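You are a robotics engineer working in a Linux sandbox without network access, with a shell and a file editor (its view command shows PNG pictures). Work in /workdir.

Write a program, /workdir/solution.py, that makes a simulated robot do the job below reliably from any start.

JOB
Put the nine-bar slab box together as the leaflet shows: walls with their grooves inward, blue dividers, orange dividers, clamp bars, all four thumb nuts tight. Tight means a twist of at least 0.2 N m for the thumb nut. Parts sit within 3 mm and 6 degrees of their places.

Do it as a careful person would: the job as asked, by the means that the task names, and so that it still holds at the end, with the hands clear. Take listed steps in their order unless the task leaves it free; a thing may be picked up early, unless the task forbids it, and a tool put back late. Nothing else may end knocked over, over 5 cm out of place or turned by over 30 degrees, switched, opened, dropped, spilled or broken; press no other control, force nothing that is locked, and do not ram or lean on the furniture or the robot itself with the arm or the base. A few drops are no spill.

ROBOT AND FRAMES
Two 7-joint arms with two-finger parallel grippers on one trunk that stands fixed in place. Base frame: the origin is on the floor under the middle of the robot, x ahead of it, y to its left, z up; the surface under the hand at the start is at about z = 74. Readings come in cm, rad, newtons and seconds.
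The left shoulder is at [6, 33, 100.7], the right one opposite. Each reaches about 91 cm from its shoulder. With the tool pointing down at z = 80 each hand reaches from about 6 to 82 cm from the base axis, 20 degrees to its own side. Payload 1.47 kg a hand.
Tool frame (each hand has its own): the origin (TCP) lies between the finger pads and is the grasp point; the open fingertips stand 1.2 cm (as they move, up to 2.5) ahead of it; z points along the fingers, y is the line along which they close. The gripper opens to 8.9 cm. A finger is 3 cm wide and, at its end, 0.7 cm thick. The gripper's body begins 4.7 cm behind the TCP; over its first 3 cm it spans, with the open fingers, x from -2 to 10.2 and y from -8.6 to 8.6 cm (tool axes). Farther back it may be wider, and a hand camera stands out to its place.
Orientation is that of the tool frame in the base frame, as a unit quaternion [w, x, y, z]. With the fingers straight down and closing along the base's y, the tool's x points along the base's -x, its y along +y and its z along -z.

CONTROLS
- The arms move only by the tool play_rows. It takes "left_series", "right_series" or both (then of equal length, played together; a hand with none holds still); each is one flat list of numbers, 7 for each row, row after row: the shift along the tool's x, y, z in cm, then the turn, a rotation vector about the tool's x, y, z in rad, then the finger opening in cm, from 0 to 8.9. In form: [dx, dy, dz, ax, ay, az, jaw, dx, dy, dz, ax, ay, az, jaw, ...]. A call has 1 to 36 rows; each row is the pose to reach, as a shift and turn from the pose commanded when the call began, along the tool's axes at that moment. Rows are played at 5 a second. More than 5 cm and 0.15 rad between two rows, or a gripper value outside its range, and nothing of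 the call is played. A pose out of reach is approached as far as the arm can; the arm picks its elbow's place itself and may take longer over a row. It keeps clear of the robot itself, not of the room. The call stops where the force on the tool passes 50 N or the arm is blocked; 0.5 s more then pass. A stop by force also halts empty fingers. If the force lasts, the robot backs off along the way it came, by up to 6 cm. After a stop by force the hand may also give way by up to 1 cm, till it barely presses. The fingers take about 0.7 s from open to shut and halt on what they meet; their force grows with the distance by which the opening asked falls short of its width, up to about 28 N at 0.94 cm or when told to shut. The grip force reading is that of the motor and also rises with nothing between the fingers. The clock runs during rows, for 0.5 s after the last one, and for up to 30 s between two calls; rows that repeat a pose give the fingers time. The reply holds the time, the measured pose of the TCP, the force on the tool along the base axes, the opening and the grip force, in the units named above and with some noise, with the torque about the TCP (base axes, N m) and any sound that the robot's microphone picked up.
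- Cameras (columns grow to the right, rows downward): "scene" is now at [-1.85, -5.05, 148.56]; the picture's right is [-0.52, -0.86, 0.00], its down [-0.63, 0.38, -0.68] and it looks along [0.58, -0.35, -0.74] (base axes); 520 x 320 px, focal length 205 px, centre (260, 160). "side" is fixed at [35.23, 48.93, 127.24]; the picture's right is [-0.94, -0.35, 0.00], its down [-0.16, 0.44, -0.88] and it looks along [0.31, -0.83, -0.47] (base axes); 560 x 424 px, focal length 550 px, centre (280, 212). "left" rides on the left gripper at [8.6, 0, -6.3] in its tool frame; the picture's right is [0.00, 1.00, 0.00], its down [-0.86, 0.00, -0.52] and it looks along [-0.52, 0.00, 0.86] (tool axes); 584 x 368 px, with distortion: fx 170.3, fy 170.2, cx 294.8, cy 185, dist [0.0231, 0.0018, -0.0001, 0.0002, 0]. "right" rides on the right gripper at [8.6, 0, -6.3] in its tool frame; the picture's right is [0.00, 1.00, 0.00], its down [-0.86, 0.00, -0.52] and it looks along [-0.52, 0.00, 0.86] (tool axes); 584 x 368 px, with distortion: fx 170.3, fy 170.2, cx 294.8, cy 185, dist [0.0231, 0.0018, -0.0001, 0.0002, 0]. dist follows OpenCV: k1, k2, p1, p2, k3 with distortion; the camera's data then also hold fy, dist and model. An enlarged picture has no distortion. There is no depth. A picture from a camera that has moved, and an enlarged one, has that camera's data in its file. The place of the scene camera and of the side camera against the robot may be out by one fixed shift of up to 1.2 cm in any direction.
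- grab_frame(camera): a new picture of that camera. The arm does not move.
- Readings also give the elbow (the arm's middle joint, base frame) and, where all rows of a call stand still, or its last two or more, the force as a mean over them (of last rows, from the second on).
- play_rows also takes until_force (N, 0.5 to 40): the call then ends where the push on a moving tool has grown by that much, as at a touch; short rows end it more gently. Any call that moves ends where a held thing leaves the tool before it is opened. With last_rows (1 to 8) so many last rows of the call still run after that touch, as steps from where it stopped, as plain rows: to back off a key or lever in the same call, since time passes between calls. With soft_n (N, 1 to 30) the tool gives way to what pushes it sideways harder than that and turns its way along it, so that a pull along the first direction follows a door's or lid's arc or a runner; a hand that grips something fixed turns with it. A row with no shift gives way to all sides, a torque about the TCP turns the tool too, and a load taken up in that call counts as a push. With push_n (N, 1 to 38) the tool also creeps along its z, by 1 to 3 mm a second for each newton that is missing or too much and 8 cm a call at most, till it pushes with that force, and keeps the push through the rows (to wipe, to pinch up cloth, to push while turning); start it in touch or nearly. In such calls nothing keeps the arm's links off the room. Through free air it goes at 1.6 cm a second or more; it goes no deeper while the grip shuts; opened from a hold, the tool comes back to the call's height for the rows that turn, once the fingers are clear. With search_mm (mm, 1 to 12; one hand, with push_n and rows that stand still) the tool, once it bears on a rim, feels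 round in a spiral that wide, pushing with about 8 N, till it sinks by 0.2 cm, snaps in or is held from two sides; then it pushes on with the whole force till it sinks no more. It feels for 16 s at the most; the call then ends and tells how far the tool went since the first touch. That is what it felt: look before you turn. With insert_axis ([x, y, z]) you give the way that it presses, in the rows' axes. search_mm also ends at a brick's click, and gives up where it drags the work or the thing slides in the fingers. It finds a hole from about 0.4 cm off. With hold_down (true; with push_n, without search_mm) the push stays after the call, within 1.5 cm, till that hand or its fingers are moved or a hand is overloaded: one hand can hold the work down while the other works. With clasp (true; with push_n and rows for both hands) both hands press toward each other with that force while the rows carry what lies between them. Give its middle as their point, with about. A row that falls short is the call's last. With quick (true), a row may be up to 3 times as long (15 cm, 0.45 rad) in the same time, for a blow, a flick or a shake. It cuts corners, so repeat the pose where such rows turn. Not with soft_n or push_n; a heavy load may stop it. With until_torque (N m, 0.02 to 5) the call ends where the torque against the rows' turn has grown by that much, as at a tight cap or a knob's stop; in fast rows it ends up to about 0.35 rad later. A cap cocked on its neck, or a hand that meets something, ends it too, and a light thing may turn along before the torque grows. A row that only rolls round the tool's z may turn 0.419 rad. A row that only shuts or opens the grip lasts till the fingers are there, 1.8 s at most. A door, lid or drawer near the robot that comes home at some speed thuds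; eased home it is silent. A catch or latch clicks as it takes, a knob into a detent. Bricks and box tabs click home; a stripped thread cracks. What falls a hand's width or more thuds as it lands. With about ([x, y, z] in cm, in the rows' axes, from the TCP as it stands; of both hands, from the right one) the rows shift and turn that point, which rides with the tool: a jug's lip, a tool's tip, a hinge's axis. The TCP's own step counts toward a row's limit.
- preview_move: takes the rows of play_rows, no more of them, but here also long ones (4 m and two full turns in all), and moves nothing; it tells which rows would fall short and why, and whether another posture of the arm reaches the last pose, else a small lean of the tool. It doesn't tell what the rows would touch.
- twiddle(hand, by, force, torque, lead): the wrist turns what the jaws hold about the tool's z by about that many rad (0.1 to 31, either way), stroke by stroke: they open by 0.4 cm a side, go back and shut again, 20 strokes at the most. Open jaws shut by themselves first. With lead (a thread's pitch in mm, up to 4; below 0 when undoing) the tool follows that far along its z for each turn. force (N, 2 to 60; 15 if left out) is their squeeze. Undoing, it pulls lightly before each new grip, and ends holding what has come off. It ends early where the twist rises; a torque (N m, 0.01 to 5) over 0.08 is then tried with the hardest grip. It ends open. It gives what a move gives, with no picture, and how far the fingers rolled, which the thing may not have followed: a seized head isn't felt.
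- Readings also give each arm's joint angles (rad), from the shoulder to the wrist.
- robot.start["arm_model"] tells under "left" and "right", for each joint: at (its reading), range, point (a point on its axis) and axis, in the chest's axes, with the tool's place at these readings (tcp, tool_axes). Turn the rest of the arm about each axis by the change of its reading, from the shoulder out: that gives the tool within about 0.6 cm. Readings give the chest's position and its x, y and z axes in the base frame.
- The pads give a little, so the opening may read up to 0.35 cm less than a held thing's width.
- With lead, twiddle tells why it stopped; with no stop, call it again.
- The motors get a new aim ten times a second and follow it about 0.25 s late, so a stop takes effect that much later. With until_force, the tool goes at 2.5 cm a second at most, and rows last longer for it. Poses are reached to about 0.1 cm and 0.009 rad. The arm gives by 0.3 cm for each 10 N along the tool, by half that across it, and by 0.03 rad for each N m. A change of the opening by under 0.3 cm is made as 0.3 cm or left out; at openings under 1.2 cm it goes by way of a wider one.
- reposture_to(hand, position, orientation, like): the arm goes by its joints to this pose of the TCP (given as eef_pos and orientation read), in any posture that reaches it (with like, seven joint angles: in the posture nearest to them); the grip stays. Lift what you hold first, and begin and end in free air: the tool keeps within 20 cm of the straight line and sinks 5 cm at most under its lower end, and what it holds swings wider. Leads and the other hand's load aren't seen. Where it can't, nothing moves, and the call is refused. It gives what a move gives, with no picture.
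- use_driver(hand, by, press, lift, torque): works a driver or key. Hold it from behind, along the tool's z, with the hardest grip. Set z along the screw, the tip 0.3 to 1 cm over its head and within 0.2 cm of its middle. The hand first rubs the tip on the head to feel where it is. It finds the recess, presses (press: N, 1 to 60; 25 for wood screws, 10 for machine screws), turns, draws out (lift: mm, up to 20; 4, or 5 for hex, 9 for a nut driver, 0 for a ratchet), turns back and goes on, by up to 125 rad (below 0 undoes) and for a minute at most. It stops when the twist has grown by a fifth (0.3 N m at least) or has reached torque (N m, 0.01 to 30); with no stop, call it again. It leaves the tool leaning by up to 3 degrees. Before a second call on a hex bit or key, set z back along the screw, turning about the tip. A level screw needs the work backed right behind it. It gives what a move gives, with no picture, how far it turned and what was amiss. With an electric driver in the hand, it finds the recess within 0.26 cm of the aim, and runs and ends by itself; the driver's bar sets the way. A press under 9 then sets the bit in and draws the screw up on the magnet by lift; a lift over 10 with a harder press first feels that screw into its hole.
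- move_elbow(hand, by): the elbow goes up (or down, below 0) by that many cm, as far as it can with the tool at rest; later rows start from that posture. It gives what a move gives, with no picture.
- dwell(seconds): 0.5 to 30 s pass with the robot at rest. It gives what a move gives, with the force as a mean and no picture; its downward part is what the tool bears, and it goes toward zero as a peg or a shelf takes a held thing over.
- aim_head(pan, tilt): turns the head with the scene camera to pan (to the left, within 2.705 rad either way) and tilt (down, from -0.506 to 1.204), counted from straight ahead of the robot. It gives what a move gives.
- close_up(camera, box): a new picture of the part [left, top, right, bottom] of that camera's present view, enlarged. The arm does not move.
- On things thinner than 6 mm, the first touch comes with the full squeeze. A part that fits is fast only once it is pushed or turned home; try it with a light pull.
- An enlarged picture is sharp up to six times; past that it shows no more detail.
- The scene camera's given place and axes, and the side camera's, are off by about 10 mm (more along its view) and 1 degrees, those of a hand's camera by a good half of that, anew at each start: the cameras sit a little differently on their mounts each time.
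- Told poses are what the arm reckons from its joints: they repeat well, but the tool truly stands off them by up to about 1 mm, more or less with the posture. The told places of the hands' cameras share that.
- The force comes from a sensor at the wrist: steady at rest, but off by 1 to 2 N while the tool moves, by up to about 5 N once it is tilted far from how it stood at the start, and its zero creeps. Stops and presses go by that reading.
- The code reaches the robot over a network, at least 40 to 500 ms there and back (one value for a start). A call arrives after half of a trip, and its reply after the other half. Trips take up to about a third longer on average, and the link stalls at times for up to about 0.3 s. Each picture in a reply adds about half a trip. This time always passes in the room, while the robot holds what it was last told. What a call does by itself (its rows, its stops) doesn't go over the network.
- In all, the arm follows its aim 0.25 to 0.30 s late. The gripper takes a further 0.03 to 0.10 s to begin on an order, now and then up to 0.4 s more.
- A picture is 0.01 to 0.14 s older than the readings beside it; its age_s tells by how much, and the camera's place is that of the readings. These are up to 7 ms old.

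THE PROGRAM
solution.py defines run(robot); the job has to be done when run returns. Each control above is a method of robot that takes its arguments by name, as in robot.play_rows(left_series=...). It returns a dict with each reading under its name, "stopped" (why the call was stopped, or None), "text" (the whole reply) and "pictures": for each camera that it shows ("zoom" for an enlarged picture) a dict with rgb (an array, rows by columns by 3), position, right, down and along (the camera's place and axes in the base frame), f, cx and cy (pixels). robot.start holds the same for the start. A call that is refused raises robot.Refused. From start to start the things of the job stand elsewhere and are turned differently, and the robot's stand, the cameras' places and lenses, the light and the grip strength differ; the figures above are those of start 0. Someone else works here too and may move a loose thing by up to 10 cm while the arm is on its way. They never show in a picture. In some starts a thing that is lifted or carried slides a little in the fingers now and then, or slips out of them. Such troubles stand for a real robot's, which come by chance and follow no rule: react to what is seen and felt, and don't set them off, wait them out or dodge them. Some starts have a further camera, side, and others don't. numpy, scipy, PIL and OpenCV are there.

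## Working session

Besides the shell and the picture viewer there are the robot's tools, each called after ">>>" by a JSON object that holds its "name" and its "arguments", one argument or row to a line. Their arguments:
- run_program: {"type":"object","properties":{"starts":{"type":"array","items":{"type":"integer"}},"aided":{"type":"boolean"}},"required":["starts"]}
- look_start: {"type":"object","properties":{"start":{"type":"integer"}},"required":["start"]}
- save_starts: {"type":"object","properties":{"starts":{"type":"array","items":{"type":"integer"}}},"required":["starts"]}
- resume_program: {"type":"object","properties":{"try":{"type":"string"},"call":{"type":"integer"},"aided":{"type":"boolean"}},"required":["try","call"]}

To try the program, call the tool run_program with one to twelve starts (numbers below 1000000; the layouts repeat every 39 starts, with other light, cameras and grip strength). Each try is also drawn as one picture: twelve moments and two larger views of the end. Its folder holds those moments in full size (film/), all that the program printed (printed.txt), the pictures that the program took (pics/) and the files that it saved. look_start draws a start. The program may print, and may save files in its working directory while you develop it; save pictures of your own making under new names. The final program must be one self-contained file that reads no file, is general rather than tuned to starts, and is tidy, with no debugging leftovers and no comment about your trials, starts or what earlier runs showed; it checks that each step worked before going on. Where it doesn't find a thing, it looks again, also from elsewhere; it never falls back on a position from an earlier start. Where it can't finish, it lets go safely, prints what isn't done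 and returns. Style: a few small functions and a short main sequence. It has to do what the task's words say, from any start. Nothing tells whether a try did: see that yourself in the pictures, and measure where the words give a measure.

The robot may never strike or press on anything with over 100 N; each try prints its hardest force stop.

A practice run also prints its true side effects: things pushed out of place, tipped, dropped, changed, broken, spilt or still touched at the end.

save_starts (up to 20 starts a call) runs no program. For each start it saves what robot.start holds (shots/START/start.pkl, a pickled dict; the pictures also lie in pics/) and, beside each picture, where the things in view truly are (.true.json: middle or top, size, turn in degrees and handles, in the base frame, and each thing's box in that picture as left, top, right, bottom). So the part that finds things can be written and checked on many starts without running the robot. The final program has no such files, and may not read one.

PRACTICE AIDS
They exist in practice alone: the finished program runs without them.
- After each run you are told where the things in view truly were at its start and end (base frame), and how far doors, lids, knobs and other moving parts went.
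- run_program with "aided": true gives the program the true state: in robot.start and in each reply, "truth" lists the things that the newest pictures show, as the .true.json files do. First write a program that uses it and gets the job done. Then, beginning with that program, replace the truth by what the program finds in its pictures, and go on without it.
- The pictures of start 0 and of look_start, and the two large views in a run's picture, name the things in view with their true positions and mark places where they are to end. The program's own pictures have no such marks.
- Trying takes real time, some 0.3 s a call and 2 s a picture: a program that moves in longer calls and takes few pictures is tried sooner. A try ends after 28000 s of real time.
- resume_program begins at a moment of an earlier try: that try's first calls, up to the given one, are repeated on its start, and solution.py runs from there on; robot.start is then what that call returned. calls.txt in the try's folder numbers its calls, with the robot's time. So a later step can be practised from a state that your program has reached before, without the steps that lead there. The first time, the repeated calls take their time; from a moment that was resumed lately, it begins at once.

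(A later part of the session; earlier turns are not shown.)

```bash
cd /workdir; sed -n 330,660p dev/sol.py
```

```text
def candidates(views, kind, z, count):
    """The poses at that height where the mosaic looks most like the kind's top, each with its score."""
    top = kind.blocks[0, 2, 1]
    grid, image = mosaic(views, z + top)
    feature = image @ np.float32(kind.tint)
    size = CELL * int((norm(kind.half[:2]) + 2) / CELL)
    around, yaws = level_grid(-size, size + 0.01, -size, size + 0.01, 0, CELL), np.arange(1 if kind.round else 60) * np.pi / 60
    scores = []
    for yaw in yaws:
        local = abs(apply(frame(yaw=-yaw), around))
        outside = norm(local, axis=2) - kind.half[0] if kind.round else (local - kind.half)[..., :2].max(2)
        inner, mean, square = (cv2.filter2D(feature ** power, -1, mask / mask.sum())
                               for power, mask in ((1, outside < 0.1), (1, outside < 1.3), (2, outside < 1.3)))
        share = (outside < 0.1).sum() / (outside < 1.3).sum()
        scores.append((inner - mean) * np.sqrt(share / (1 - share) / (square - mean ** 2 + 0.01)))
    best = np.max(scores, 0)
    peaks = sorted(map(tuple, np.argwhere(best == maximum_filter(best, 13))), key=lambda cell: -best[cell])
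    return [(best[cell], frame(*grid[cell][:2], z, yaws[np.argmax([score[cell] for score in scores])])) for cell in peaks[:count]]


def tumbled(views, features, kind, near, side):
    """Poses around `near`, with that side more or less up, at which it stands out in the views' features; each with its score."""
    def likeness(trials):
        points = pairs @ Rotation.from_euler("ZYX", trials[:, 3:]).inv().as_matrix() + trials[:, None, :3]
        steps = (cv2.remap(feature, np.float32(view.project(points)), None, cv2.INTER_NEAREST, borderValue=np.nan)
                 for view, feature in zip(views, features))
        return np.mean([np.nan_to_num(np.tanh(4 * (step[:, ::2] - step[:, 1::2]))).mean(1) for step in steps], 0)

    face = kind.half[[0, 1 + side, 0]]
    rim = [((x, y, 0), (0, y, 0)) for x in np.linspace(-0.9, 0.9, 6) for y in (1, -1)] + [((x, y / 2, 0), (x, 0, 0)) for x, y in CORNERS]
    dice, spread = np.random.default_rng(0), np.array([5, 5, 2.5, 0.35, 0.15, 0.2 + side])
    trials = [*near[:2, 3], TABLE + 4, coords(near)[3], 0, 0] + spread * dice.normal(size=(24000, 6))
    for scale in 0.75 ** np.arange(12):
        margin = 0.4 + 0.7 * scale
        pairs = np.array([face * point + np.multiply(way, out) for point, way in rim for out in (-min(margin, face[1]), margin)])
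        scores = likeness(trials).reshape(20, -1)
        best = trials.reshape(20, -1, 6)[range(20), scores.argmax(1)]
        trials = (best[:, None] + scale * dice.normal(size=(20, 80, 6)) * np.linspace(0, 0.5 * spread, 80)).reshape(-1, 6)
    scores = scores.max(1)
    return [(score, frame(*place) @ frame(z=-kind.half[2 - side], roll=side * QUARTER))
            for score, place in zip(scores, best) if score == scores[norm(best - place, axis=1) < 0.5].max()]


def find(views, group, known):
    """Puts the group where the views show it best, apart from the other known things; tells whether they show it."""
    first, others = group[0], [thing for thing in known if thing not in group]
    trials = [(0.42 if first.kind.round else 0.18, first.pose)]
    for likeness, pose in candidates(views, first.kind, first.pose[2, 3], 8 if first.kind.round else 4):
        if all(clearance(pose[None, :3, 3], other.pose, other.kind.blocks) > 1 for other in others):
            for flip in (0, np.pi):
                shift(group, pose @ frame(yaw=flip))
                trials.append((likeness * fit(views, group, (0.5, 0.5, 0, 0.03, 0, 0), others), first.pose))
    _, pose = max(trials, key=lambda trial: trial[0])
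    shift(group, pose)
    return pose is not trials[0][1]


def find_fallen(views, thing, near, known):
    """Puts the thing where the views show it best, in any attitude; tells whether they show it."""
    def verdict(likeness, pose):
        trial = Thing(kind, pose)
        share = fit(views, [trial], (0.5, 0.3, 0.3, 0.03, 0.03, 0.2), others) + 0.02 * pose[2, 2]
        edges = sum(view.sees(trial.points, [trial]).sum() for view in views)
        core = (trial.points + trial.pose[:3, 3]) / 2 + (0, 0, 0.3)
        buried = sum(np.mean(clearance(core, other.pose, other.kind.blocks) == 0) for other in others)
        LOG.append((likeness, share, edges, buried, trial.pose))
        return (likeness + 0.1) * (share - 0.3 - buried) * np.sqrt(edges), share, trial.pose

    kind, others = thing.kind, [other for other in known if other is not thing]
    features = [cv2.blur(np.log(view.image + 15) @ np.float32(kind.tint), (3, 3)) for view in views]
    for (view, feature), other in product(zip(views, features), others):
        if other.kind.tint == kind.tint:
            cv2.fillConvexPoly(feature, cv2.convexHull(np.int32(view.project(other.points).clip(-2000, 2000))), np.nan)
    guesses = [(likeness, pose @ frame(roll=roll)) for side in (0, 1)
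               for likeness, pose in tumbled(views, features, kind, near, side) for roll in (0, np.pi)
               if kind in RACKED or np.cos(roll) * pose[2, 2] > 0]
    _, share, pose = max((verdict(*guess) for guess in guesses + [(0.3, thing.pose)]), key=lambda result: result[0])
    as_before = not thing.askew and pose[2, 2] > 0.997 and abs(pose[2, 3] - thing.pose[2, 3]) < 0.35
    thing.pose = frame(*pose[:2, 3], thing.pose[2, 3], coords(pose)[3]) if as_before else pose
    return share > SEEN + 0.1

LOG=[]
# ---------------------------------------------------------------- moving

class Arm:
    """One arm; `aim` is its commanded tool pose."""

    def __init__(self, robot, hand):
        start = robot.start
        self.robot, self.hand, self.reply = robot, hand, start
        self.model = start["arm_model"][hand]
        self.chest = from_axes(start["chest axes"], start["chest position"])
        self.shoulder = apply(self.chest, self.model["point"][1])
        self.home = downward(44, 1.2 * self.shoulder[1], TABLE + 32)
        self.aim, self.jaw, self.held = self.pose, 8.9, None
        camera = start["pictures"][hand]
        self.mount = inv(self.pose) @ from_axes([camera[key] for key in ("right", "down", "along")], camera["position"])

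    def reading(self, name):
        return np.array(self.reply[f"{self.hand}_{name}"])

    @property
    def pose(self):
        turn = Rotation.from_quat(np.roll(self.reading("orientation"), -1))
        return from_axes(turn.as_matrix().T, self.reading("eef_pos"))

    @property
    def gap(self):
        return float(self.reading("finger_gap"))

    def call(self, control, **arguments):
        self.reply = getattr(self.robot, control)(**arguments)
        stopped = self.reply["stopped"] or ""
        if "measured" in stopped or "out of reach" in self.reply["text"]:
            self.aim = self.pose
        if self.held and (self.gap < 0.12 or "left the tool" in stopped):
            lost, self.held = self.held, None
            raise Lost(self.pose @ lost.pose)
        return stopped

    def forward(self, angles):
        """The tool pose and the joints' places at these joint angles."""
        pose, places = self.chest, []
        for point, axis, turn in zip(self.model["point"], self.model["axis"], angles - self.model["at"]):
            places.append(apply(pose, point))
            spin = cv2.Rodrigues(np.multiply(axis, turn / norm(axis)))[0]
            pose = pose @ from_axes(spin.T, point - spin @ point)
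        return pose @ from_axes(self.model["tool_axes"], self.model["tcp"]), np.array(places)

    def posture(self, pose):
        """Joint angles for a tool pose, with the elbow up and swung toward the trunk, away from the furniture."""
        def misfit(angles):
            tool, places = self.forward(angles)
            elbow, wrist = places[[3, 5]] - self.shoulder
            left = np.cross([0, 0, 1], wrist)
            swivel = np.arctan2(elbow @ left, elbow @ np.cross(wrist, left) / norm(wrist))
            return np.r_[((tool - pose)[:3] * [20, 20, 20, 1]).ravel(), 5 * (swivel - wanted)]

        bearing, tuck = self.bearing(pose), np.interp(-coords(pose)[4], [0.2, 0.5], [self.hand == "right", 0])
        wanted, swing = (tuck * np.interp(self.radius(pose), [36, 48, 65], row) for row in ([0.7, 0.42, 0.42], [2.1, 1.3, 0.65]))
        sense = np.sign(self.model["axis"][0][2]) ** np.arange(1, 8)
        guess = sense * [bearing + swing, 0.6, -swing, 1.8, wanted, 1, bearing - coords(pose)[3]]
        return wrap(least_squares(misfit, guess, bounds=guess + np.outer((-1, 1), (2, 9, 2, 9, 9, 9, 9)), max_nfev=30).x)

    def bearing(self, pose):
        return np.arctan2(*(pose[:3, 3] - self.shoulder)[1::-1])

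    def radius(self, pose):
        return norm((pose[:3, 3] - self.shoulder)[:2])

    def twist(self, pose):
        """How far the wrist is rolled from its middle at that tool pose."""
        return abs(wrap(coords(pose)[3] - self.bearing(pose)))

    def reaches(self, pose):
        axis = pose[:3, 2]
        wrists = [above(pose, height)[:3, 3] - 24.7 * axis - self.shoulder for height in (0, CRUISE - pose[2, 3])]
        stretch = np.hypot(norm(np.cross(wrists, axis), axis=1) - 7.6, wrists @ axis).max()
        return stretch < 63.6 and norm(wrists[0][:2]) > 24 and self.twist(pose) < 2.4

    def swing(self, goal):
        """Goes through free air by the joints."""
        if self.call("reposture_to", hand=self.hand, position=goal[:3, 3].tolist(), like=self.posture(goal).tolist(),
                     orientation=np.roll(Rotation.from_matrix(goal[:3, :3]).as_quat(), 1).tolist()):
            raise Stuck("the arm met something on its way")
        self.aim = goal

    def travel(self, goal):
        """Swings to the goal in stages short enough that a load neither dips nor strays."""
        halfway = self.forward((self.reading("joint angles") + self.posture(goal)) / 2)[0]
        middle = (coords(self.aim @ downward()) + coords(goal @ downward())) / 2
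        straight = frame(*middle[:3], coords(halfway)[3], *middle[4:]) @ downward()
        stray = apply(halfway, [(10, 0, 4), (-10, 0, 4)]) - apply(straight, [(10, 0, 4), (-10, 0, 4)])
        low = middle[2] + stray[:, 2].min() < min(middle[2], CRUISE) - 0.8
        if (low or norm(stray[:, :2], axis=1).max() > 5) and norm((goal - self.aim)[:3] * [10, 10, 10, 1]) > 8:
            self.travel(straight)
            return self.travel(goal)
        self.swing(goal)

    def rest(self):
        if self.aim is not self.home:
            self.travel(self.home)

    def move(self, goal, step=4.0, **limits):
        """Goes straight to a nearby pose; tells why it was stopped, if it was."""
        start, change = self.aim, inv(self.aim) @ goal
        row = np.r_[change[:3, 3], Rotation.from_matrix(change[:3, :3]).as_rotvec()]
        count = min(int(max(norm(row[:3]) / step, norm(row[3:]) / 0.14)) + 1, 36)
        self.aim = goal
        stopped = self.play(np.linspace(0, row, count + 1)[1:], **limits)
        if "line" in stopped:
            way = (goal - start)[:3, 3]
            self.aim = frame(*way * ((self.pose - goal)[:3, 3] @ way) / (way @ way + 1e-9)) @ goal
        return stopped

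    def play(self, rows, **limits):
        series = [float(value) for row in rows for value in (*row, self.jaw)]
        return self.call("play_rows", **{f"{self.hand}_series": series}, **limits)

    def grip(self, jaw):
        self.jaw, self.held = min(jaw, 8.9), None
        self.play([np.zeros(6)])

    def rise(self, z=CRUISE):
        if self.move(at_height(self.aim, max(self.aim[2, 3], z)), 2):
            raise Stuck("the hand can't be raised")

    def lower(self, goal, free=6):
        """Goes down to the goal, feeling its way from `free` cm over it; tells how far short it ended."""
        self.move(above(goal, free), 2)
        self.move(goal, 0.5, until_force=6)
        return self.pose[2, 3] - goal[2, 3]

    def push_at(self, pose):
        """Goes to a nearby pose; tells the upward force on the tool there."""
        self.move(pose, 2)
        return self.reading("ft_force")[2]

    def ease_in(self, goal, depth):
        """Lowers the held part into a seat that deep, shifting it where it catches at the mouth; tells whether it is home."""
        def over(height):
            return frame(z=height) @ level @ frame(*nudges[0]) @ inv(level) @ goal

        level, nudges = frame(*coords(goal)[:4]), list(NUDGES)
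        unloaded = self.push_at(over(depth + 1.3))
        for height in np.arange(depth + 0.9, depth - 0.7, -0.25):
            while self.push_at(over(height)) > unloaded + 1.6:
                self.move(over(height + 0.5))
                del nudges[0]
                if not nudges:
                    return False
                self.move(over(height + 0.5))
        return self.lower(over(-0.3), height + 0.3) < 1.5

    def grasp(self, thing, grip):
        """Comes down over the thing, to whatever it lies on if it is flat, and takes hold of it."""
        deeper = 0.9 * (thing.width(grip) > 4)
        self.travel(above(grip, max(CRUISE - grip[2, 3], 6)))
        self.grip(thing.width(grip) + PLAY)
        if self.lower(grip @ frame(z=deeper)) > deeper + 0.3:
            raise Lost(thing.pose)
        self.close_on(thing, grip)

    def close_on(self, thing, grip):
        self.grip(0)
        if self.gap < 0.12 or abs(self.gap - thing.width(grip)) > 0.4:
            raise Lost(thing.pose)
        x, _, z = apply(inv(self.pose), thing.pose[:3, 3])
        self.held = Thing(thing.kind, from_axes((inv(grip) @ thing.pose)[:3, :3].T, (x, 0, z)))

    def touch(self, spot, lean=0):
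        """Presses the shut fingertips on that spot; tells how far over it they met something."""
        below = downward(*spot, coords(self.aim)[3], lean) @ frame(z=0.8 - TIP)
        self.travel(at_height(below, CRUISE))
        self.grip(0)
        return self.lower(below) - 0.8

    def release(self):
        self.grip(self.gap + PLAY)
        self.rise()

    def withdraw(self):
        """Sets down whatever the hand still holds, and takes the hand clear of the table."""
        if self.held:
            self.held = None
            self.move(at_height(self.aim, TABLE + TIP), 0.5, until_force=4)
        self.release()
        self.rest()

    def screw(self, wrist, step=0.4, **limits):
        """Rolls the wrist toward that angle along a 1 mm thread; tells why it was stopped, if it was."""
        angle = np.clip(wrist - self.reading("joint angles")[6], -35 * step, 35 * step)
        row = np.array([0, 0, angle / (20 * np.pi), 0, 0, angle])
        self.aim = self.aim @ frame(z=row[2], yaw=angle)
        return self.play(np.linspace(0, row, int(abs(angle) / step) + 2)[1:], **limits)

    def look(self):
        self.call("dwell", seconds=0.5)
        screens = [(self.pose, gripper_blocks(self.gap))]
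        if self.held:
            screens.append((self.pose @ self.held.pose, self.held.kind.blocks))
        return View(self.robot.grab_frame(camera=self.hand)["pictures"][self.hand], self.pose, self.mount, screens)

    def look_at(self, thing, yaw, lean=0.15):
        """Pictures of the thing from its two sides, with the hand leaning out as far as its reach needs."""
        views, bearing = [], self.bearing(thing.pose)
        for side in (-5, 5):
            poses = (frame(*thing.pose[:2, 3], TABLE + 6, bearing, -more) @ downward(0, 0, 0, yaw - bearing, lean) @ frame(-3, side, -13)
                     for more in sorted(np.arange(-30, 40) * 0.03, key=abs))
            self.travel(next(filter(self.reaches, (at_height(pose, max(pose[2, 3], CRUISE)) for pose in poses)), self.aim))
            views.append(self.look())
        return views


# ---------------------------------------------------------------- the job

class Job:
    """What is known of the table, and the steps that work on it. `box` is the base with the parts already in it."""

    def __init__(self, robot):
        self.arm, self.helper = Arm(robot, "right"), Arm(robot, "left")
        self.box, self.loose, self.clutter = [Thing(BASE, frame(z=TABLE + 0.6))], [], np.zeros((0, 3))
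        self.base, self.racks = self.box[0], []

    @property
    def things(self):
        return self.box + self.loose + self.racks

    def obstacles(self, apart_from):
        return np.vstack([self.clutter, *[thing.points for thing in self.things if thing is not apart_from]])

    def get_ready(self):
        self.helper.rest()
        self.arm.move(downward(44, -24, TABLE + 30, -2.6))

    def survey(self, aside=0):
        views = []
        for x, y, side in SURVEY:
            self.arm.travel(downward(x - abs(aside), y + aside, TABLE + 30, side * QUARTER))
            views.append(self.arm.look())
        return views

    def take_stock(self):
        """Finds the base, the parts, and whatever else of colour lies about."""
        self.arm.grip(0)
        views = self.survey()
        calibrate(views)
        if not find(views, self.box, []) and not find(self.survey(5), self.box, []):
            raise Stuck("the base wasn't found")
        self.base.pose = max((self.base.pose @ turn for turn in BASE.turns), key=lambda pose: pose[1, 0])
        racks = [[Thing(kind, frame(0, y, TABLE + 0.6 + kind.half[2])) for kind, y in RACKED.items()] for _ in range(2)]
```

```bash
cd /workdir; sed -n 660,1100p dev/sol.py
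```

```text
        racks = [[Thing(kind, frame(0, y, TABLE + 0.6 + kind.half[2])) for kind, y in RACKED.items()] for _ in range(2)]
        for group in racks + [[Thing(kind, frame(z=TABLE + kind.half[2]))] for kind in [BAR] * 2 + [NUT] * 4]:
            if find(views, group, self.things) or find(self.survey(5), group, self.things):
                self.loose += group
        self.racks = [Thing(RACK, at_height(thing.pose, TABLE)) for thing in self.loose if thing.kind is BLUE]
        grid, image = mosaic(views, TABLE + 1)
        self.clutter = grid[::3, ::3][np.ptp(image[::3, ::3], axis=2) > 0.4]
        for thing in self.things:
            self.clutter = self.clutter[clearance(self.clutter, thing.pose, thing.kind.blocks) > 2 * thing.kind.half[2]]

    def search(self, thing, near):
        """Looks over the table for a part that has been moved, or has fallen near that pose."""
        for aside in (0, 5, -5):
            views = self.survey(aside)
            if thing.kind in (BAR, NUT):
                thing.pose = frame(*near[:2, 3], TABLE + thing.kind.half[2])
                if find(views, [thing], self.things) and thing.kind is NUT:
                    return
            if find_fallen(views, thing, near, self.things):
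                return
        raise Stuck(f"a {thing.kind.name} can't be found")

    def locate(self, thing, yaw):
        """Measures from close by how a loose part stands, and which way up."""
        views, flipped = self.arm.look_at(thing, yaw), Thing(thing.kind, thing.pose @ downward())
        slack = (0.3, 0.2, 0.2, 0.02, 0.02, 0.08) if thing.askew else (0.6, 0.3, 0, 0.02, 0, 0)
        others = [other for other in self.things if other is not thing]
        share = fit(views, [thing], slack, others)
        if thing.kind in RACKED and fit(views, [flipped], slack, others) > max(share, SEEN) + 0.05:
            thing.pose = flipped.pose
        elif share < SEEN:
            raise Lost(thing.pose)

    def locate_box(self, yaw, lean=0.15):
        for aside in (0, 5, -5):
            if fit(self.arm.look_at(self.base, yaw, lean), self.box, (0.6, 0.3, 0, 0.02, 0, 0), self.things) > SEEN:
                return
            find(self.survey(aside), self.box, self.things)
        raise Stuck("the box can't be made out")

    def best_grip(self, thing):
        """The cost, arm and tool pose of the most upright grip that keeps clear of the neighbours."""
        obstacles, options = self.obstacles(thing), []
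        for arm in [self.arm] if thing.askew else [self.arm, self.helper]:
            for tips, oddness in thing.holds():
                grips = ((lean, tips @ frame(pitch=lean) @ frame(min(2 * lean, 1.1), 0, -TIP)) for lean in np.arange(0, 1.11, 0.05))
                for lean, grip in islice((each for each in grips if arm.reaches(each[1])), 1):
                    room = hand_room(obstacles, grip, thing.width(grip) + PLAY)
                    options.append((3 / (min(room, 1.3) + 0.3) + 5 * lean + 0.1 * arm.twist(grip) + oddness, arm, grip))
            if options:
                return min(options, key=lambda option: option[0])
        raise Stuck(f"the {thing.kind.name} is out of reach")

    def free_spot(self, thing, arm, room):
        """A tool pose that stands the held thing on bare table within easy reach."""
        def merit(tool):
            pose = tool @ arm.held.pose
            brink = apply(pose, thing.kind.strokes)[..., 0].min() - 26
            return min(room, brink, clearance(obstacles, pose, thing.kind.blocks).min()) - 0.02 * norm(tool - arm.aim)

        obstacles = self.obstacles(thing)[::3]
        _, _, z, _, pitch, _ = coords(frame(z=TABLE + thing.kind.half[2]) @ inv(arm.held.pose))
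        spots = [frame(x, y, z) for x, y in product(range(34, 66, 3), range(-64, 4, 3))]
        tools = [downward(*spot[:3, 3], arm.bearing(spot) + turn, -pitch) for spot in spots if 31 < self.arm.radius(spot) < 66
                 for turn in ([0] if thing.kind.round else np.linspace(-QUARTER, QUARTER, 5))]
        return max(filter(arm.reaches, tools), key=merit)

    def set_down(self, thing, arm, room=5):
        arm.rise(CRUISE + 4 * thing.askew)
        if arm.held.pose[2, 2] > -0.3:
            self.turn_upright(thing)
        spot = self.free_spot(thing, arm, room)
        arm.travel(at_height(spot, arm.aim[2, 3]))
        arm.lower(above(spot, -0.5))
        thing.pose = spot @ arm.held.pose
        arm.release()

    def turn_over(self, nut):
        """Turns the held nut over on the table in two quarter turns, standing it on its rim in between."""
        arm = self.arm
        self.set_down(nut, arm, 16)
        for heights in ((0.7, 1.2), (1.3, 0.8)):
            before, after = (downward(*nut.pose[:2, 3], TABLE + z, arm.bearing(nut.pose) - QUARTER, lean) @ frame(z=-TIP)
                             for z, lean in zip(heights, (-0.52, 1.05)))
            arm.grasp(nut, before)
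            arm.rise()
            arm.travel(at_height(after, CRUISE))
            arm.lower(after)
            arm.release()

    def turn_upright(self, thing):
        """Has the other hand take the held part by its end and roll it upright; then takes it back by its top."""
        arm, helper, kind = self.arm, self.helper, thing.kind
        along = arm.held.pose[:3, 0]
        arm.travel(downward(46, -10, TABLE + 22, np.copysign(QUARTER, arm.held.pose[0, 3] - 1), -np.arctan(along[2] / along[0])))
        thing.pose = arm.pose @ arm.held.pose
        end = frame(yaw=np.pi * (thing.pose[1, 0] < 0)) @ downward(kind.half[0], lean=-QUARTER)
        try:
            helper.grip(6)
            helper.swing(thing.pose @ end @ frame(z=-7))
            helper.move(thing.pose @ end, until_force=6)
            helper.close_on(thing, thing.pose @ end)
            arm.grip(arm.gap + PLAY)
            arm.rise(TABLE + 34)
            thing.pose = frame(*coords(thing.pose)[:4])
            helper.swing(thing.pose @ end)
            top = downward(z=kind.half[2] - kind.bite + TIP)
            arm.grasp(thing, min((thing.pose @ turn @ top for turn in BASE.turns), key=lambda grip: grip[1, 0]))
        finally:
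            helper.grip(4)
            helper.move(helper.aim @ frame(z=-7))
            helper.swing(helper.home)

    def tool_for(self, kind, place, hold):
        return min((self.base.pose @ place @ turn @ inv(hold) for turn in kind.turns), key=self.arm.twist)

    def insert(self, kind, place):
        """Brings the held part down into its place; tells whether it went in."""
        arm, hold = self.arm, self.arm.held.pose
        for _ in range(3):
            arm.rise()
            _, _, _, yaw, pitch, _ = coords(self.tool_for(kind, place, hold))
            self.locate_box(yaw, -pitch)
            goal = self.tool_for(kind, place, hold)
            arm.travel(at_height(goal, CRUISE))
            if self.start_nut(goal) if kind is NUT else arm.ease_in(goal, 2 if kind is BAR else 5) and self.box_stayed():
                arm.release()
                return True
        return False

    def box_stayed(self):
        return fit([self.arm.look()], self.box, (0.15, 0.15, 0, 0.01, 0, 0), self.things) > SEEN

    def start_nut(self, goal):
        """Feels the held nut onto its stud and gives it a first turn; tells whether it then resists a light pull."""
        arm = self.arm
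        unloaded = arm.push_at(frame(z=2.2) @ goal)
        arm.play(np.zeros((5, 6)), push_n=5, search_mm=5)
        arm.aim = arm.pose
        arm.screw(2.6, until_torque=0.15)
        started = arm.aim
        return any(arm.push_at(frame(z=lift) @ started) < unloaded - 2.5 for lift in np.arange(0.2, 1.5, 0.2))

    def regrip(self, seat, wrist):
        """Takes a new hold of a nut on its stud, with the wrist rolled to that angle."""
        arm = self.arm
        arm.grip(2 * NUT.half[1] + PLAY)
        arm.screw(wrist)
        arm.move(downward(*seat[:3, 3], coords(arm.aim)[3]))
        arm.grip(0)
        if arm.gap < 2:
            raise Stuck("a thumb nut came off its stud")

    def tighten(self, place):
        """Runs a started nut down stroke by stroke, then twists it tight."""
        arm, hold = self.arm, inv(downward(z=TIP - 0.3))
        self.locate_box(0)
        seat = self.tool_for(NUT, place, hold)
        arm.travel(at_height(seat, CRUISE))
        arm.lower(seat)
        for _ in range(14):
            self.regrip(seat, -2.6)
            if arm.screw(2.6, until_torque=0.15):
                break
        for torque in (0.3, 0.3, 0.27, 0.25, 0.23, 0.23, 0.22, 0.22):
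            self.regrip(seat, 0)
            if arm.screw(2.6, 0.03, until_torque=torque):
                return arm.release()
        raise Stuck("a thumb nut doesn't come tight")

    def press_home(self, thing):
        """Presses on the part; tells whether its top is at the right height."""
        proud = self.arm.touch(apply(thing.pose, (0, 0.35, thing.kind.half[2])))
        self.arm.rise()
        return abs(proud) < 0.35

    def drag_clear(self, thing, grip):
        """Draws a part that can't be gripped where it lies toward open space, under the fingertips."""
        arm, obstacles = self.arm, self.obstacles(thing)
        pulls = (frame(3 * np.cos(way), 3 * np.sin(way)) for way in coords(thing.pose)[3] + QUARTER * np.array([1, -1, 0, 2]))
        pull = min(pulls, key=lambda pull: round(np.exp(-clearance(obstacles, pull @ thing.pose, thing.kind.blocks)).sum()))
        arm.release()
        arm.touch(apply(thing.pose, apply(inv(thing.pose), grip[:3, 3]) * (1, 0, 0)), -coords(grip)[4])
        arm.move(pull @ arm.aim, 0.5, push_n=4, until_force=12)
        arm.aim = arm.pose

    def pick_up(self, thing):
        """Looks at the part and grasps it; tells with which arm."""
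        _, arm, grip = self.best_grip(thing)
        self.locate(thing, coords(grip)[3] if arm is self.arm else self.arm.bearing(grip))
        cost, arm, grip = self.best_grip(thing)
        if arm is self.helper:
            self.arm.rest()
        if thing.kind is not NUT or thing.pose[2, 2] > 0.85:
            with suppress(Lost):
                arm.grasp(thing, grip)
                return arm
        if arm is self.arm and (thing.askew or cost > 7):
            self.drag_clear(thing, grip)
        raise Lost(thing.pose)

    def attempt(self, thing, place=None):
        """Tries once to bring the part to its place in the box, or else to a free spot; tells whether it is in the box."""
        try:
            arm = self.pick_up(thing)
            leaning = -coords(arm.aim)[4] > (0.03 if thing.kind is NUT else 0.33)
            if place is None or arm is self.helper or leaning or thing.askew or abs(arm.held.pose[0, 3]) > 1:
                self.set_down(thing, arm)
            elif self.insert(thing.kind, place):
                return True
            elif thing.kind is NUT:
                self.turn_over(thing)
            else:
                self.set_down(thing, arm)
            self.helper.rest()
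        except Lost as lost:
            self.helper.withdraw()
            self.arm.withdraw()
            self.search(thing, *lost.args)
        return False

    def add(self, kind, place):
        """Puts one part of that kind into its place."""
        def effort(thing):
            turn = coords(inv(thing.pose) @ self.base.pose @ place)[3]
            return self.best_grip(thing)[0] + 10 * abs(turn) * (kind is SHORT) - 99 * thing.askew

        if all(thing.kind is not kind for thing in self.loose):
            self.loose.append(Thing(kind, self.base.pose))
            self.search(self.loose[-1], self.base.pose)
        for _ in range(12):
            thing = min((thing for thing in self.loose if thing.kind is kind), key=effort)
            if self.attempt(thing, place):
                if kind is NUT:
                    self.tighten(place)
                thing.pose = self.base.pose @ place
                if self.press_home(thing):
                    self.loose.remove(thing)
                    return self.box.append(thing)
                if kind is NUT:
                    break
                self.search(thing, thing.pose)
        raise Stuck(f"a {kind.name} could not be brought to its place")

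    def make_room(self):
        """Clears the table for the base to come within the hand's upright reach; tells how far that is."""
        studs = [(self.base.pose @ place)[:2, 3] for kind, place in LEAFLET if kind is NUT]
        pull = max(norm(studs - self.arm.shoulder[:2], axis=1).max() - 68, 0)
        near = frame(-pull) @ self.base.pose
        self.clutter = np.vstack([self.clutter, *apply(near, level_grid(-11.5, 12, -9.5, 10, -0.9, 1))])
        for thing in self.loose:
            for _ in range(5):
                if thing.kind in (BAR, NUT) and clearance(thing.points, near, BASE.blocks).min() < 2.5:
                    self.attempt(thing)
        return pull

    def slide_box(self, handle, by):
        """Slides the box away from the robot, holding it by one of its parts."""
        goal = self.base.pose[0, 3] + by
        for _ in range(3):
            self.locate_box(QUARTER)
            rest = goal - self.base.pose[0, 3]
            if abs(rest) < 1:
                return
            _, arm, grip = self.best_grip(handle)
            with suppress(Lost):
                arm.grasp(handle, grip)
                arm.move(frame(rest) @ arm.aim, 0.5, until_force=30)
            shift(self.box, frame(*(arm.pose - grip)[:2, 3]) @ self.base.pose)
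            arm.release()

    def assemble(self):
        self.get_ready()
        self.take_stock()
        pull = self.make_room()
        self.add(*LEAFLET[0])
        self.slide_box(self.box[1], -pull)
        for kind, place in LEAFLET[1:]:
            self.add(kind, place)
        self.slide_box(self.box[10], pull)


def run(robot):
    job = Job(robot)
    try:
        job.assemble()
    except (Stuck, robot.Refused) as trouble:
        print(f"Stopped: {trouble}. Not fitted:", ", ".join(kind.name for kind, _ in LEAFLET[len(job.box) - 1:]) or "nothing")
    for arm in (job.helper, job.arm):
        with suppress(Stuck, robot.Refused):
            arm.withdraw()
```

```bash
cd /workdir; cat dev/runner.py; echo ------; cat dev/stub.py; echo ------; cat dev/nuts1.py; echo ------; cat dev/drops2.py; echo -----; cat dev/lg; echo ----; cat dev/ed.py; echo; cat dev/d.py; echo ----; cat dev/dr.py; ls runs | tail -30
```

```text
"""dev only: runs sol.run with logging"""
import sol, spy, traceback, time, pickle, numpy as np
from sol import *
def c4(p): c=coords(p); c[3:]=np.degrees(c[3:]); return c
def dump(job,f,**more):
    pickle.dump(dict({k:[(t.kind.name,t.pose) for t in getattr(job,k)] for k in('box','loose','racks')},clutter=job.clutter,mount=job.arm.mount,**more),open(f,'wb'))
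def let_fall(arm,goal,rng):
    'opens the jaws somewhere on the way to goal'
    ch=inv(arm.aim)@goal; row=np.r_[ch[:3,3],Rotation.from_matrix(ch[:3,:3]).as_rotvec()]
    row*=min(1,rng.uniform(3,20)/norm(row[:3])); n=int(max(norm(row[:3])/4,norm(row[3:])/0.14))+1
    jaws=[0]*n; jaws[-2:]=[arm.gap+1.2]*len(jaws[-2:]); held,arm.held=arm.held,None
    arm.call('play_rows',right_series=[float(v) for r,j in zip(np.linspace(0,row,n+1)[1:],jaws) for v in (*r,j)]); arm.aim=arm.pose
    arm.grip(0); arm.held=held; arm.call('dwell',seconds=0.5)
def hook(robot):
    robot=spy.Spy(robot); say=robot.say
    def truth(t):
        c=[x for x in robot.truth if x['name'].endswith(t.kind.name)]
        if not c: return ''
        x=min(c,key=lambda x:norm(np.array(x['centre'][:2])-t.pose[:2,3])); return f"true {x['centre']} {x['yaw']} {x['tilt']} err {t.pose[:3,3]-x['centre']}"
    fit0,find0=sol.fit,sol.find; quiet=[0]
    def fit(views,things,slack,others=()):
        p=things[0].pose; q=fit0(views,things,slack,others)
        if not quiet[0]: say(f'  #fit {things[0].kind.name} n={len(things)} v={len(views)} q={q:.2f} at {c4(things[0].pose)[:4]} moved {c4(inv(p)@things[0].pose)}',truth(things[0]))
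        return q
    def find(views,group,*a):
        quiet[0]=1; t=time.time(); r=find0(views,group,*a); quiet[0]=0; say(f'  #find {group[0].kind.name} n={len(group)} {r} at {c4(group[0].pose)[:4]} {time.time()-t:.1f}s'); return r
    ff0=sol.find_fallen
    def ff(views,thing,*a):
        quiet[0]=1; r=ff0(views,thing,*a); quiet[0]=0; say(f'  #find_fallen {thing.kind.name} {r} at {c4(thing.pose)}',truth(thing)); return r
    sol.fit,sol.find,sol.find_fallen=fit,find,ff
    def show(a): return f'{a.kind.name}@{c4(a.pose)[:4].round(1)}' if isinstance(a,Thing) else a.name if isinstance(a,Kind) else a.hand if isinstance(a,Arm) else str(c4(a)) if np.shape(a)==(4,4) else '%.2f'%a if isinstance(a,float) else str(a)
    def wrapm(cls,name,begin=True):
        f=getattr(cls,name,None)
        def g(self,*a,**k):
            if begin: say(f'#{name}',*map(show,a))
            if name in('add','attempt','search'): dump(self,f'state{robot.n}.pkl',**(dict(index=self.loose.index(a[0]),near=a[1]) if name=='search' else {}))
            try: r=f(self,*a,**k)
            except Exception as e: say(f'#{name} raised',type(e).__name__,*map(show,e.args)); raise
            if r is not None: say(f'  #{name} ->',show(r),*([] if begin else map(show,a)))
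            return r
        if f: setattr(cls,name,g)
    for n in ('add','attempt','set_down','turn_over','turn_upright','drag_clear','search','slide_box','tighten','make_room','press_home','start_nut','box_stayed'): wrapm(Job,n)
    wrapm(Arm,'grasp')
    wrapm(Arm,'lower',False); wrapm(Arm,'ease_in')
    return robot
def run(robot):
    robot=hook(robot)
    try: sol.run(robot)
    except Exception: robot.say(traceback.format_exc()); print(traceback.format_exc()[-120:])
KINDS={k.name:k for k in (RACK,BASE,LONG,SHORT,BLUE,ORANGE,BAR,NUT)}
def resume(robot,d,n):
    """Job as it stood at the add() that began after call n of run d"""
    robot=hook(robot)
    robot.start=pickle.load(open(f'/workdir/runs/{d}/replies.pkl','rb'))[2]
    job=Job(robot); st=pickle.load(open(f'/workdir/runs/{d}/state{n}.pkl','rb'))
    job.box=[Thing(KINDS[k],p) for k,p in st['box']]; job.loose=[Thing(KINDS[k],p) for k,p in st['loose']]; job.racks=[Thing(RACK,p) for k,p in st.get('racks',[])]; job.base=job.box[0]; job.clutter=st['clutter']; job.arm.mount[:]=st['mount']
    r=robot.dwell(seconds=0.5)
    for a in (job.arm,job.helper): a.reply=r; a.aim=a.pose; a.jaw=0 if a.reading('finger_force')>10 else a.gap
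    return robot,job
------
import sys; sys.path.insert(0,'/workdir/dev')
from runner import run
------
"""practice fixture: nut turning and nut drops on the bare table"""
import sys; sys.path.insert(0,'/workdir/dev')
from runner import *
def run(robot):
    robot=hook(robot); rng=np.random.default_rng(1)
    def tell(t,w):
        job.arm.look_at(t,0); u=min((u for u in robot.truth if u['name']=='thumb nut'),key=lambda u:norm(u['centre'][:2]-t.pose[:2,3])); print(w,c4(t.pose)[[0,1,2,5]].round(1),u['centre'],u['tilt'])
    try:
        job=Job(robot); a=job.arm; job.get_ready(); job.take_stock()
        t=min((t for t in job.loose if t.kind is NUT),key=lambda t:job.best_grip(t)[0])
        job.attempt(t)
        for k in range(2):
            job.pick_up(t); job.turn_over(t); tell(t,'turned')
        for k in range(2):
            yaw=a.bearing(t.pose)-QUARTER
            b,c=(downward(*t.pose[:2,3],TABLE+z,yaw+dy,lean)@frame(z=-TIP) for z,lean,dy in((.7,-.52,0),(1.2,1.05,.6*k)))
            a.grasp(t,b); a.rise(); a.travel(at_height(c,CRUISE)); a.lower(c); a.release(); tell(t,'rim')
            job.search(t,frame(2,3)@t.pose); tell(t,'found')
            for _ in range(2): job.attempt(t); tell(t,'attempt')
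        for k in range(5):
            try:
                job.pick_up(t); a.rise(); let_fall(a,downward(*job.base.pose[:2,3]+rng.normal(size=2)*3,92,0),rng)
            except Lost as l:
                a.withdraw(); job.search(t,*l.args); tell(t,'dropped')
    except Exception: robot.say(traceback.format_exc()); print(traceback.format_exc()[-300:])
------
"""practice fixture: the whole job, with the jaws opened on purpose once during most carries"""
import sys; sys.path.insert(0,'/workdir/dev')
from runner import *
STEPS=8; CHANCE=0.6
def run(robot):
    seed=int(abs(np.sum(robot.start['pictures']['right']['rgb'],dtype=np.int64)))%100003; rng=np.random.default_rng(seed)
    robot=hook(robot); insert=Job.insert; tried=set(); add=Job.add
    def ins(job,kind,place):
        if len(job.box) not in tried:
            tried.add(len(job.box))
            if rng.random()<CHANCE:
                a=job.arm; a.rise(); robot.say('#PRACTICE DROP'); print('drop',len(job.box),end='; ')
                let_fall(a,downward(*job.base.pose[:2,3]+rng.normal(size=2)*3,92,coords(job.tool_for(kind,place,a.held.pose))[3]),rng)
        return insert(job,kind,place)
    def ad(job,*a):
        if len(job.box)>STEPS: raise Stuck('practice over')
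        return add(job,*a)
    Job.insert,Job.add=ins,ad
    try: sol.run(robot)
    except Exception: robot.say(traceback.format_exc()); print(traceback.format_exc()[-200:])
-----
#!/bin/bash
# compact log: lg RUN FROM TO (line numbers)
sed -n "${2:-1},${3:-\$}p" /workdir/runs/$1/log.txt | sed -E 's/ +/ /g; s/\[ /[/g; s/ \]/]/g; s/-?0\. /0 /g; s/-?0\.\]/0]/g; s/ rt=[0-9]+//; s/ t=[0-9.]+//' | cut -c1-${W:-190}
----
"""dev: replace top-level defs / methods in sol.py"""
import re
def between(s,a,b,new):
    i=s.index(a); j=s.index(b,i+1); return s[:i]+new+s[j:]
def rep(s,a,b):
    assert s.count(a)==1,(s.count(a),a); return s.replace(a,b)

"""dev: load survey data from a spied run"""
import numpy as np, cv2, spy, mont, time, pickle, os, sol, warnings
from sol import *
warnings.simplefilter('ignore')
np.set_printoptions(precision=2,suppress=True,linewidth=200)
class Fake:
    def __init__(s,start): s.start=start
def load(d,limit=999,keep=lambda n:True):
    L=spy.load(d); R=Arm(Fake(L[0][2]),'right'); V=[]
    for n,(name,kw,r) in list(enumerate(L))[1:]:
        if 'right_eef_pos' in r: R.reply=r
        if name in('grab_frame','close_up') and kw['camera']=='right' and len(V)<limit and keep(n):
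            p=dict(list(r['pictures'].values())[0]); p['rgb']=cv2.imread(p['file'])[:,:,::-1]
            v=View(p,R.pose,R.mount,[(R.pose,gripper_blocks(R.gap))]); v.n=n; v.truth=r.get('truth',[]); v.file=p['file']; V.append(v)
    f=f'/workdir/runs/{d}/mount.npy'
    if os.path.exists(f): R.mount[:]=np.load(f)
    else:
        t=time.time(); m=R.mount.copy(); calibrate(V[:8]); np.save(f,R.mount); c=coords(inv(m)@R.mount); print(d,'calib %.1fs'%(time.time()-t),c[:3],np.degrees(c[3:]))
    return V
KINDS={k.name:k for k in (BASE,LONG,SHORT,BLUE,ORANGE,BAR,NUT)}
def tthing(t):
    n=t['name'].replace('slab box ','')
    if n not in KINDS: return None
    c=list(t['centre'])
    if n=='base': c[2]=74.6
    if 'divider' in n and abs(c[2]-77.05)<.06: c[2]=77.05
    if 'divider' in n and abs(c[2]-77.65)<.06: c[2]=77.65
    return Thing(KINDS[n],frame(*c,np.radians(t['yaw'])))
def tthings(V):
    out=[]
    for v in V:
        for t in filter(None,map(tthing,v.truth)):
            if not any(o.kind is t.kind and norm(o.pose[:3,3]-t.pose[:3,3])<.5 for o in out): out.append(t)
    return out
def err(a,b):
    e=coords(inv(b)@a); e[3:]=np.degrees(e[3:]); return e
def overlay(vw,things,others=(),k=2):
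    im=cv2.resize(np.clip(vw.image,0,255).astype(np.uint8)[:,:,::-1],None,fx=k,fy=k,interpolation=cv2.INTER_CUBIC)
    m=np.concatenate([t.points for t in things]); m=m[vw.sees(m,[*things,*others])]
    for p in (vw.project(m)+.5)*k-.5: cv2.circle(im,tuple(np.round(p*16).astype(int)),12,(0,255,0),-1,cv2.LINE_AA,4)
    return im
----
"""dev: dataset of dropped parts: cases(run glob) -> dict(views, known, kind, at, true)"""
from d import *
import glob
KINDS['rack']=RACK
def cases(pat):
    for d in sorted(glob.glob(f'/workdir/runs/{pat}')):
        fs=sorted(glob.glob(d+'/drop*.pkl'),key=lambda f:int(f.split('drop')[-1][:-4]))
        if not fs: continue
        V=load(d.split('/')[-1])
        for f in fs:
            st=pickle.load(open(f,'rb')); st['name']=d.split('/')[-1][-2:]+'_'+str(st['n0'])
            st['views']=[v for v in V if st['n0']<v.n<=st['n1']]; st['kind']=KINDS[st['kind']]; st['V']=V
            for k in('box','loose','racks'): st[k]=[Thing(KINDS[n],p) for n,p in st[k]]
            st['known']=st['box']+st['loose']+st['racks']; yield st
def crop(v,things,c,others=(),k=1.5,w=170,h=125):
    im=overlay(v,things,others,k) if things else cv2.resize(np.uint8(v.image[:,:,::-1]),None,fx=k,fy=k)
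    u=(v.project(np.array(c,float))*k).astype(int)+300; im=cv2.copyMakeBorder(im,300,300,300,300,0); return im[u[1]-h:u[1]+h,u[0]-w:u[0]+w].copy()
def sheet(ims,names,cols=4,f='m1'):
    for im,n in zip(ims,names): cv2.putText(im,n,(3,14),0,.45,(0,0,255),1,cv2.LINE_AA)
    ims=ims+[ims[0]*0]*(-len(ims)%cols); cv2.imwrite(f'/workdir/pics/{f}.png',np.vstack([np.hstack(ims[i:i+cols]) for i in range(0,len(ims),cols)]))
def searches(pat):
    for d in sorted(glob.glob(f'/workdir/runs/{pat}')):
        sts=[(int(f.split('state')[-1][:-4]),pickle.load(open(f,'rb'))) for f in glob.glob(d+'/state*.pkl')]
        sts=sorted([x for x in sts if 'near' in x[1]],key=lambda x:x[0])
        if not sts: continue
        V=load(d.split('/')[-1],keep=lambda n:n<45 or any(0<n-m<40 for m,_ in sts))
        for n,st in sts:
            for k in('box','loose','racks'): st[k]=[Thing(KINDS[n],p) for n,p in st[k]]
            st['known']=st['box']+st['loose']+st['racks']; t=st['thing']=st['loose'][st['index']]; st['kind']=t.kind; st['at']=st['near']
            st['views']=[v for v in V if v.n>n][:8]; st['name']=d.split('/')[-1][1:3]+'.'+d.split('start')[-1]+'_'+str(n)
            U=[u for v in st['views'] for u in v.truth if u['name']==t.kind.name and all(norm(o.pose[:3,3]-u['centre'])>.8 for o in st['known'] if o is not t and o.kind is t.kind)]
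            if U: st['true']=min(U,key=lambda u:norm(u['centre'][:2]-st['at'][:2,3])); yield st
def allcases(pat):
    for c in cases(pat):
        c['thing']=Thing(c['kind'],at_height(frame(*coords(c['at'])[:4]),77.1)); yield c
    yield from searches(pat)
019_start64
020_start41
020_start42
020_start43
020_start44
020_start45
020_start46
020_start47
020_start48
020_start49
020_start50
020_start51
020_start66
021_start49
022_start46
022_start47
022_start48
022_start49
022_start52
022_start53
022_start54
022_start55
022_start56
022_start57
023_start100
023_start101
024_start47
024_start54
025_start45
025_start48
```

```bash
cd /workdir; cat dev/spy.py; wc -l runs/025_start45/log.txt; W=230 dev/lg 025_start45 | tail -50
```

```text
"""dev only: wraps the robot, logs every call and keeps the replies for replay"""
import numpy as np, pickle, time, sys, traceback
from scipy.spatial.transform import Rotation
np.set_printoptions(precision=2,suppress=True,linewidth=220)
class Spy:
    def __init__(s,robot):
        s.robot=robot; s.start=robot.start; s.Refused=robot.Refused; s.f=open('log.txt','w'); s.rec=open('replies.pkl','wb'); s.n=0; s.t0=time.time(); s.truth=robot.start.get('truth',[]); s.keep('start',{},robot.start)
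    def keep(s,name,kw,r):
        r=dict(r); r['pictures']={k:{a:b for a,b in p.items() if a!='rgb'} for k,p in r.get('pictures',{}).items()}
        pickle.dump((name,kw,r),s.rec); s.rec.flush()
    def say(s,*a): print(*a,file=s.f,flush=True)
    def __getattr__(s,name):
        def call(**kw):
            try: r=getattr(s.robot,name)(**kw)
            except s.Refused as e: s.say('REFUSED',name,e,{k:v for k,v in kw.items() if 'series' not in k}); s.keep(name,kw,{'refused':str(e)}); raise
            s.n+=1; s.keep(name,kw,r); s.truth=r.get('truth',s.truth); s.say(line(s.n,name,kw,r),'rt=%d'%(time.time()-s.t0)); return r
        return call
def line(n,name,kw,r):
    h='left' if 'left_series' in kw or kw.get('hand')=='left' else 'right'
    if h+'_eef_pos' not in r: return f'{n} {name}'
    a=Rotation.from_quat(r[h+'_orientation'],scalar_first=True).as_euler('ZYX',degrees=True)
    extra=[x[:110] for x in r['text'].split('\n') if not x.startswith(('left_','right_','chest','head','clock','right joints','left joints','stops so','hardest','truth'))]
    return f"{n} {name[:5]} t={r['clock']} p={r[h+'_eef_pos']} a={a[0]:.1f},{-a[1]:.1f},{a[2]%360-180:.1f} F={r[h+'_ft_force']} T={r[h+'_ft_torque']} g={r[h+'_finger_gap']} ".replace(', ',',')+' | '.join(extra)
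def load(d):
    import glob,cv2
    out=[]
    with open(f'/workdir/runs/{d}/replies.pkl','rb') as f:
        while True:
            try: out.append(pickle.load(f))
            except (EOFError,pickle.UnpicklingError): break
    fs=iter(sorted([f for f in glob.glob(f'/workdir/runs/{d}/pics/*.png') if '/000_' not in f],key=lambda f:int(f.split('/')[-1].split('_')[0])))
    for name,kw,r in out[1:]:
        for p in r.get('pictures',{}).values(): p['file']=next(fs)
    return out
151 runs/025_start45/log.txt
#grasp thumb nut@[43.1 -61. 74.6 157.9] [42.34 -62. 77.38 -127.11 29.79 180]
77 repos p=[43.85,-60.03,89.5] a=-119.3,37.5,0.3 F=[-1.2,0.2,-0.6] T=[-0.08,-0.11,0.09] g=3.93
78 repos p=[43.32,-60.63,89.53] a=-124.8,15.2,0.1 F=[-0.9,0.0,-0.2] T=[0.0,-0.11,0.01] g=3.96
79 repos p=[42.88,-61.28,89.5] a=-128.7,-7.2,-0.1 F=[0.0,-0.4,-0.2] T=[0.05,0.0,-0.01] g=3.93
80 repos p=[42.4,-62.04,89.52] a=-126.9,-29.9,-0.1 F=[1.1,-0.7,-0.3] T=[0.11,0.11,0.09] g=3.96
81 play_ p=[42.38,-62.02,89.57] a=-127.0,-29.9,0.0 F=[0.9,-0.7,-0.3] T=[0.1,0.11,0.07] g=3.96
82 play_ p=[42.3,-62.02,83.39] a=-127.1,-29.8,-0.2 F=[0.7,-0.8,-0.1] T=[0.09,0.09,0.07] g=3.96
83 play_ p=[42.34,-61.96,77.37] a=-127.1,-29.8,-0.2 F=[0.9,-0.9,-0.3] T=[0.13,0.11,0.09] g=3.93
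 #lower -> -0.01 [42.34 -62. 77.38 -127.11 29.79 180]
84 play_ p=[42.33,-61.96,77.4] a=-127.1,-29.8,-0.2 F=[0.9,-0.8,0.0] T=[0.13,0.12,0.09] g=2.51
85 play_ p=[42.36,-61.89,89.52] a=-127.0,-29.8,-0.0 F=[1.3,-0.5,-1.0] T=[0.09,0.13,0.09] g=2.51
86 repos p=[42.8,-61.36,89.52] a=-128.2,-7.3,0.2 F=[0.3,-0.4,-0.5] T=[0.07,0.03,-0.01] g=2.51
87 repos p=[43.32,-60.69,89.52] a=-124.4,15.2,0.0 F=[-0.7,-0.1,-0.4] T=[0.02,-0.11,0.01] g=2.51
88 repos p=[43.85,-60.05,89.56] a=-118.5,37.8,0.1 F=[-1.4,0.4,-0.8] T=[-0.09,-0.15,0.11] g=2.51
89 repos p=[44.32,-59.41,89.54] a=-127.3,60.1,0.3 F=[-1.7,-0.2,-1.3] T=[-0.09,-0.07,0.15] g=2.51
90 play_ p=[44.37,-59.37,82.03] a=-127.3,60.1,0.3 F=[-1.2,0.1,-1.0] T=[-0.08,-0.06,0.13] g=2.51
91 play_ p=[44.32,-59.34,76.54] a=-127.2,60.1,0.1 F=[-1.6,0.0,-0.4] T=[-0.06,-0.08,0.15] g=2.51 stopped in row 13 (right hand): the force on the tool changed by as much as was asked; the commanded pose now
 #lower -> 0.55 [44.32 -59.39 75.99 -127.11 -60.16 180]
92 play_ p=[44.31,-59.34,76.54] a=-127.0,60.1,-0.0 F=[-1.7,-0.1,-0.8] T=[-0.08,-0.06,0.15] g=3.93
93 play_ p=[44.29,-59.38,89.47] a=-127.0,60.1,-0.1 F=[-1.5,-0.3,-1.4] T=[-0.13,-0.02,0.12] g=3.93
94 repos p=[42.77,-58.56,90.23] a=-93.9,47.2,-0.3 F=[-0.7,0.8,-0.5] T=[-0.14,-0.07,0.06] g=3.93
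95 repos p=[41.24,-57.66,90.98] a=-67.9,34.5,-0.2 F=[0.0,1.2,-0.6] T=[-0.21,-0.03,-0.06] g=3.93
96 repos p=[39.67,-56.88,91.68] a=-41.9,21.6,0.1 F=[-0.3,0.7,-0.6] T=[-0.12,-0.06,-0.04] g=3.93
97 repos p=[44.39,-50.57,90.23] a=-25.8,13.9,17.1 F=[0.6,-0.1,-0.4] T=[0.01,0.07,0.0] g=3.93 the right forearm leant on something, up to 49 N | stopped (right hand): the arm was blocked (forearm on something outside); the commande
Traceback (most recent call last):
 File "solution.py", line 13, in run
 job.pick_up(t); job.turn_over(t); tell(t,'turned')
 ~~~~^^^^^^^^^^^^
 File "solution.py", line 7, in tell
 job.arm.look_at(t,0); u=min((u for u in robot.truth if u['name']=='thumb nut'),key=lambda u:norm(u['centre'][:2]-t.pose[:2,3])); print(w,c4(t.pose)[[0,1,2,5]].round(1),u['centre'],u['tilt'])
 ~~~~~~~~~~~~~~~^^^^^
 File "/workdir/dev/sol.py", line 619, in look_at
 self.travel(next(filter(self.reaches, (at_height(pose, max(pose[2, 3], CRUISE)) for pose in poses)), self.aim))
 ~~~~~~~~~~~^^^^^^^^^^^^^^^^^^^^^^^^^^^^^^^^^^^^^^^^^^^^^^^^^^^^^^^^^^^^^^^^^^^^^^^^^^^^^^^^^^^^^^^^^^^^^^^^^^^^
 File "/workdir/dev/sol.py", line 506, in travel
 return self.travel(goal)
 ~~~~~~~~~~~^^^^^^
 File "/workdir/dev/sol.py", line 506, in travel
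 return self.travel(goal)
 ~~~~~~~~~~~^^^^^^
 File "/workdir/dev/sol.py", line 505, in travel
 self.travel(straight)
 ~~~~~~~~~~~^^^^^^^^^^
 File "/workdir/dev/sol.py", line 507, in travel
 self.swing(goal)
 ~~~~~~~~~~^^^^^^
 File "/workdir/dev/sol.py", line 494, in swing
 raise Stuck("the arm met something on its way")
sol.Stuck: the arm met something on its way
```

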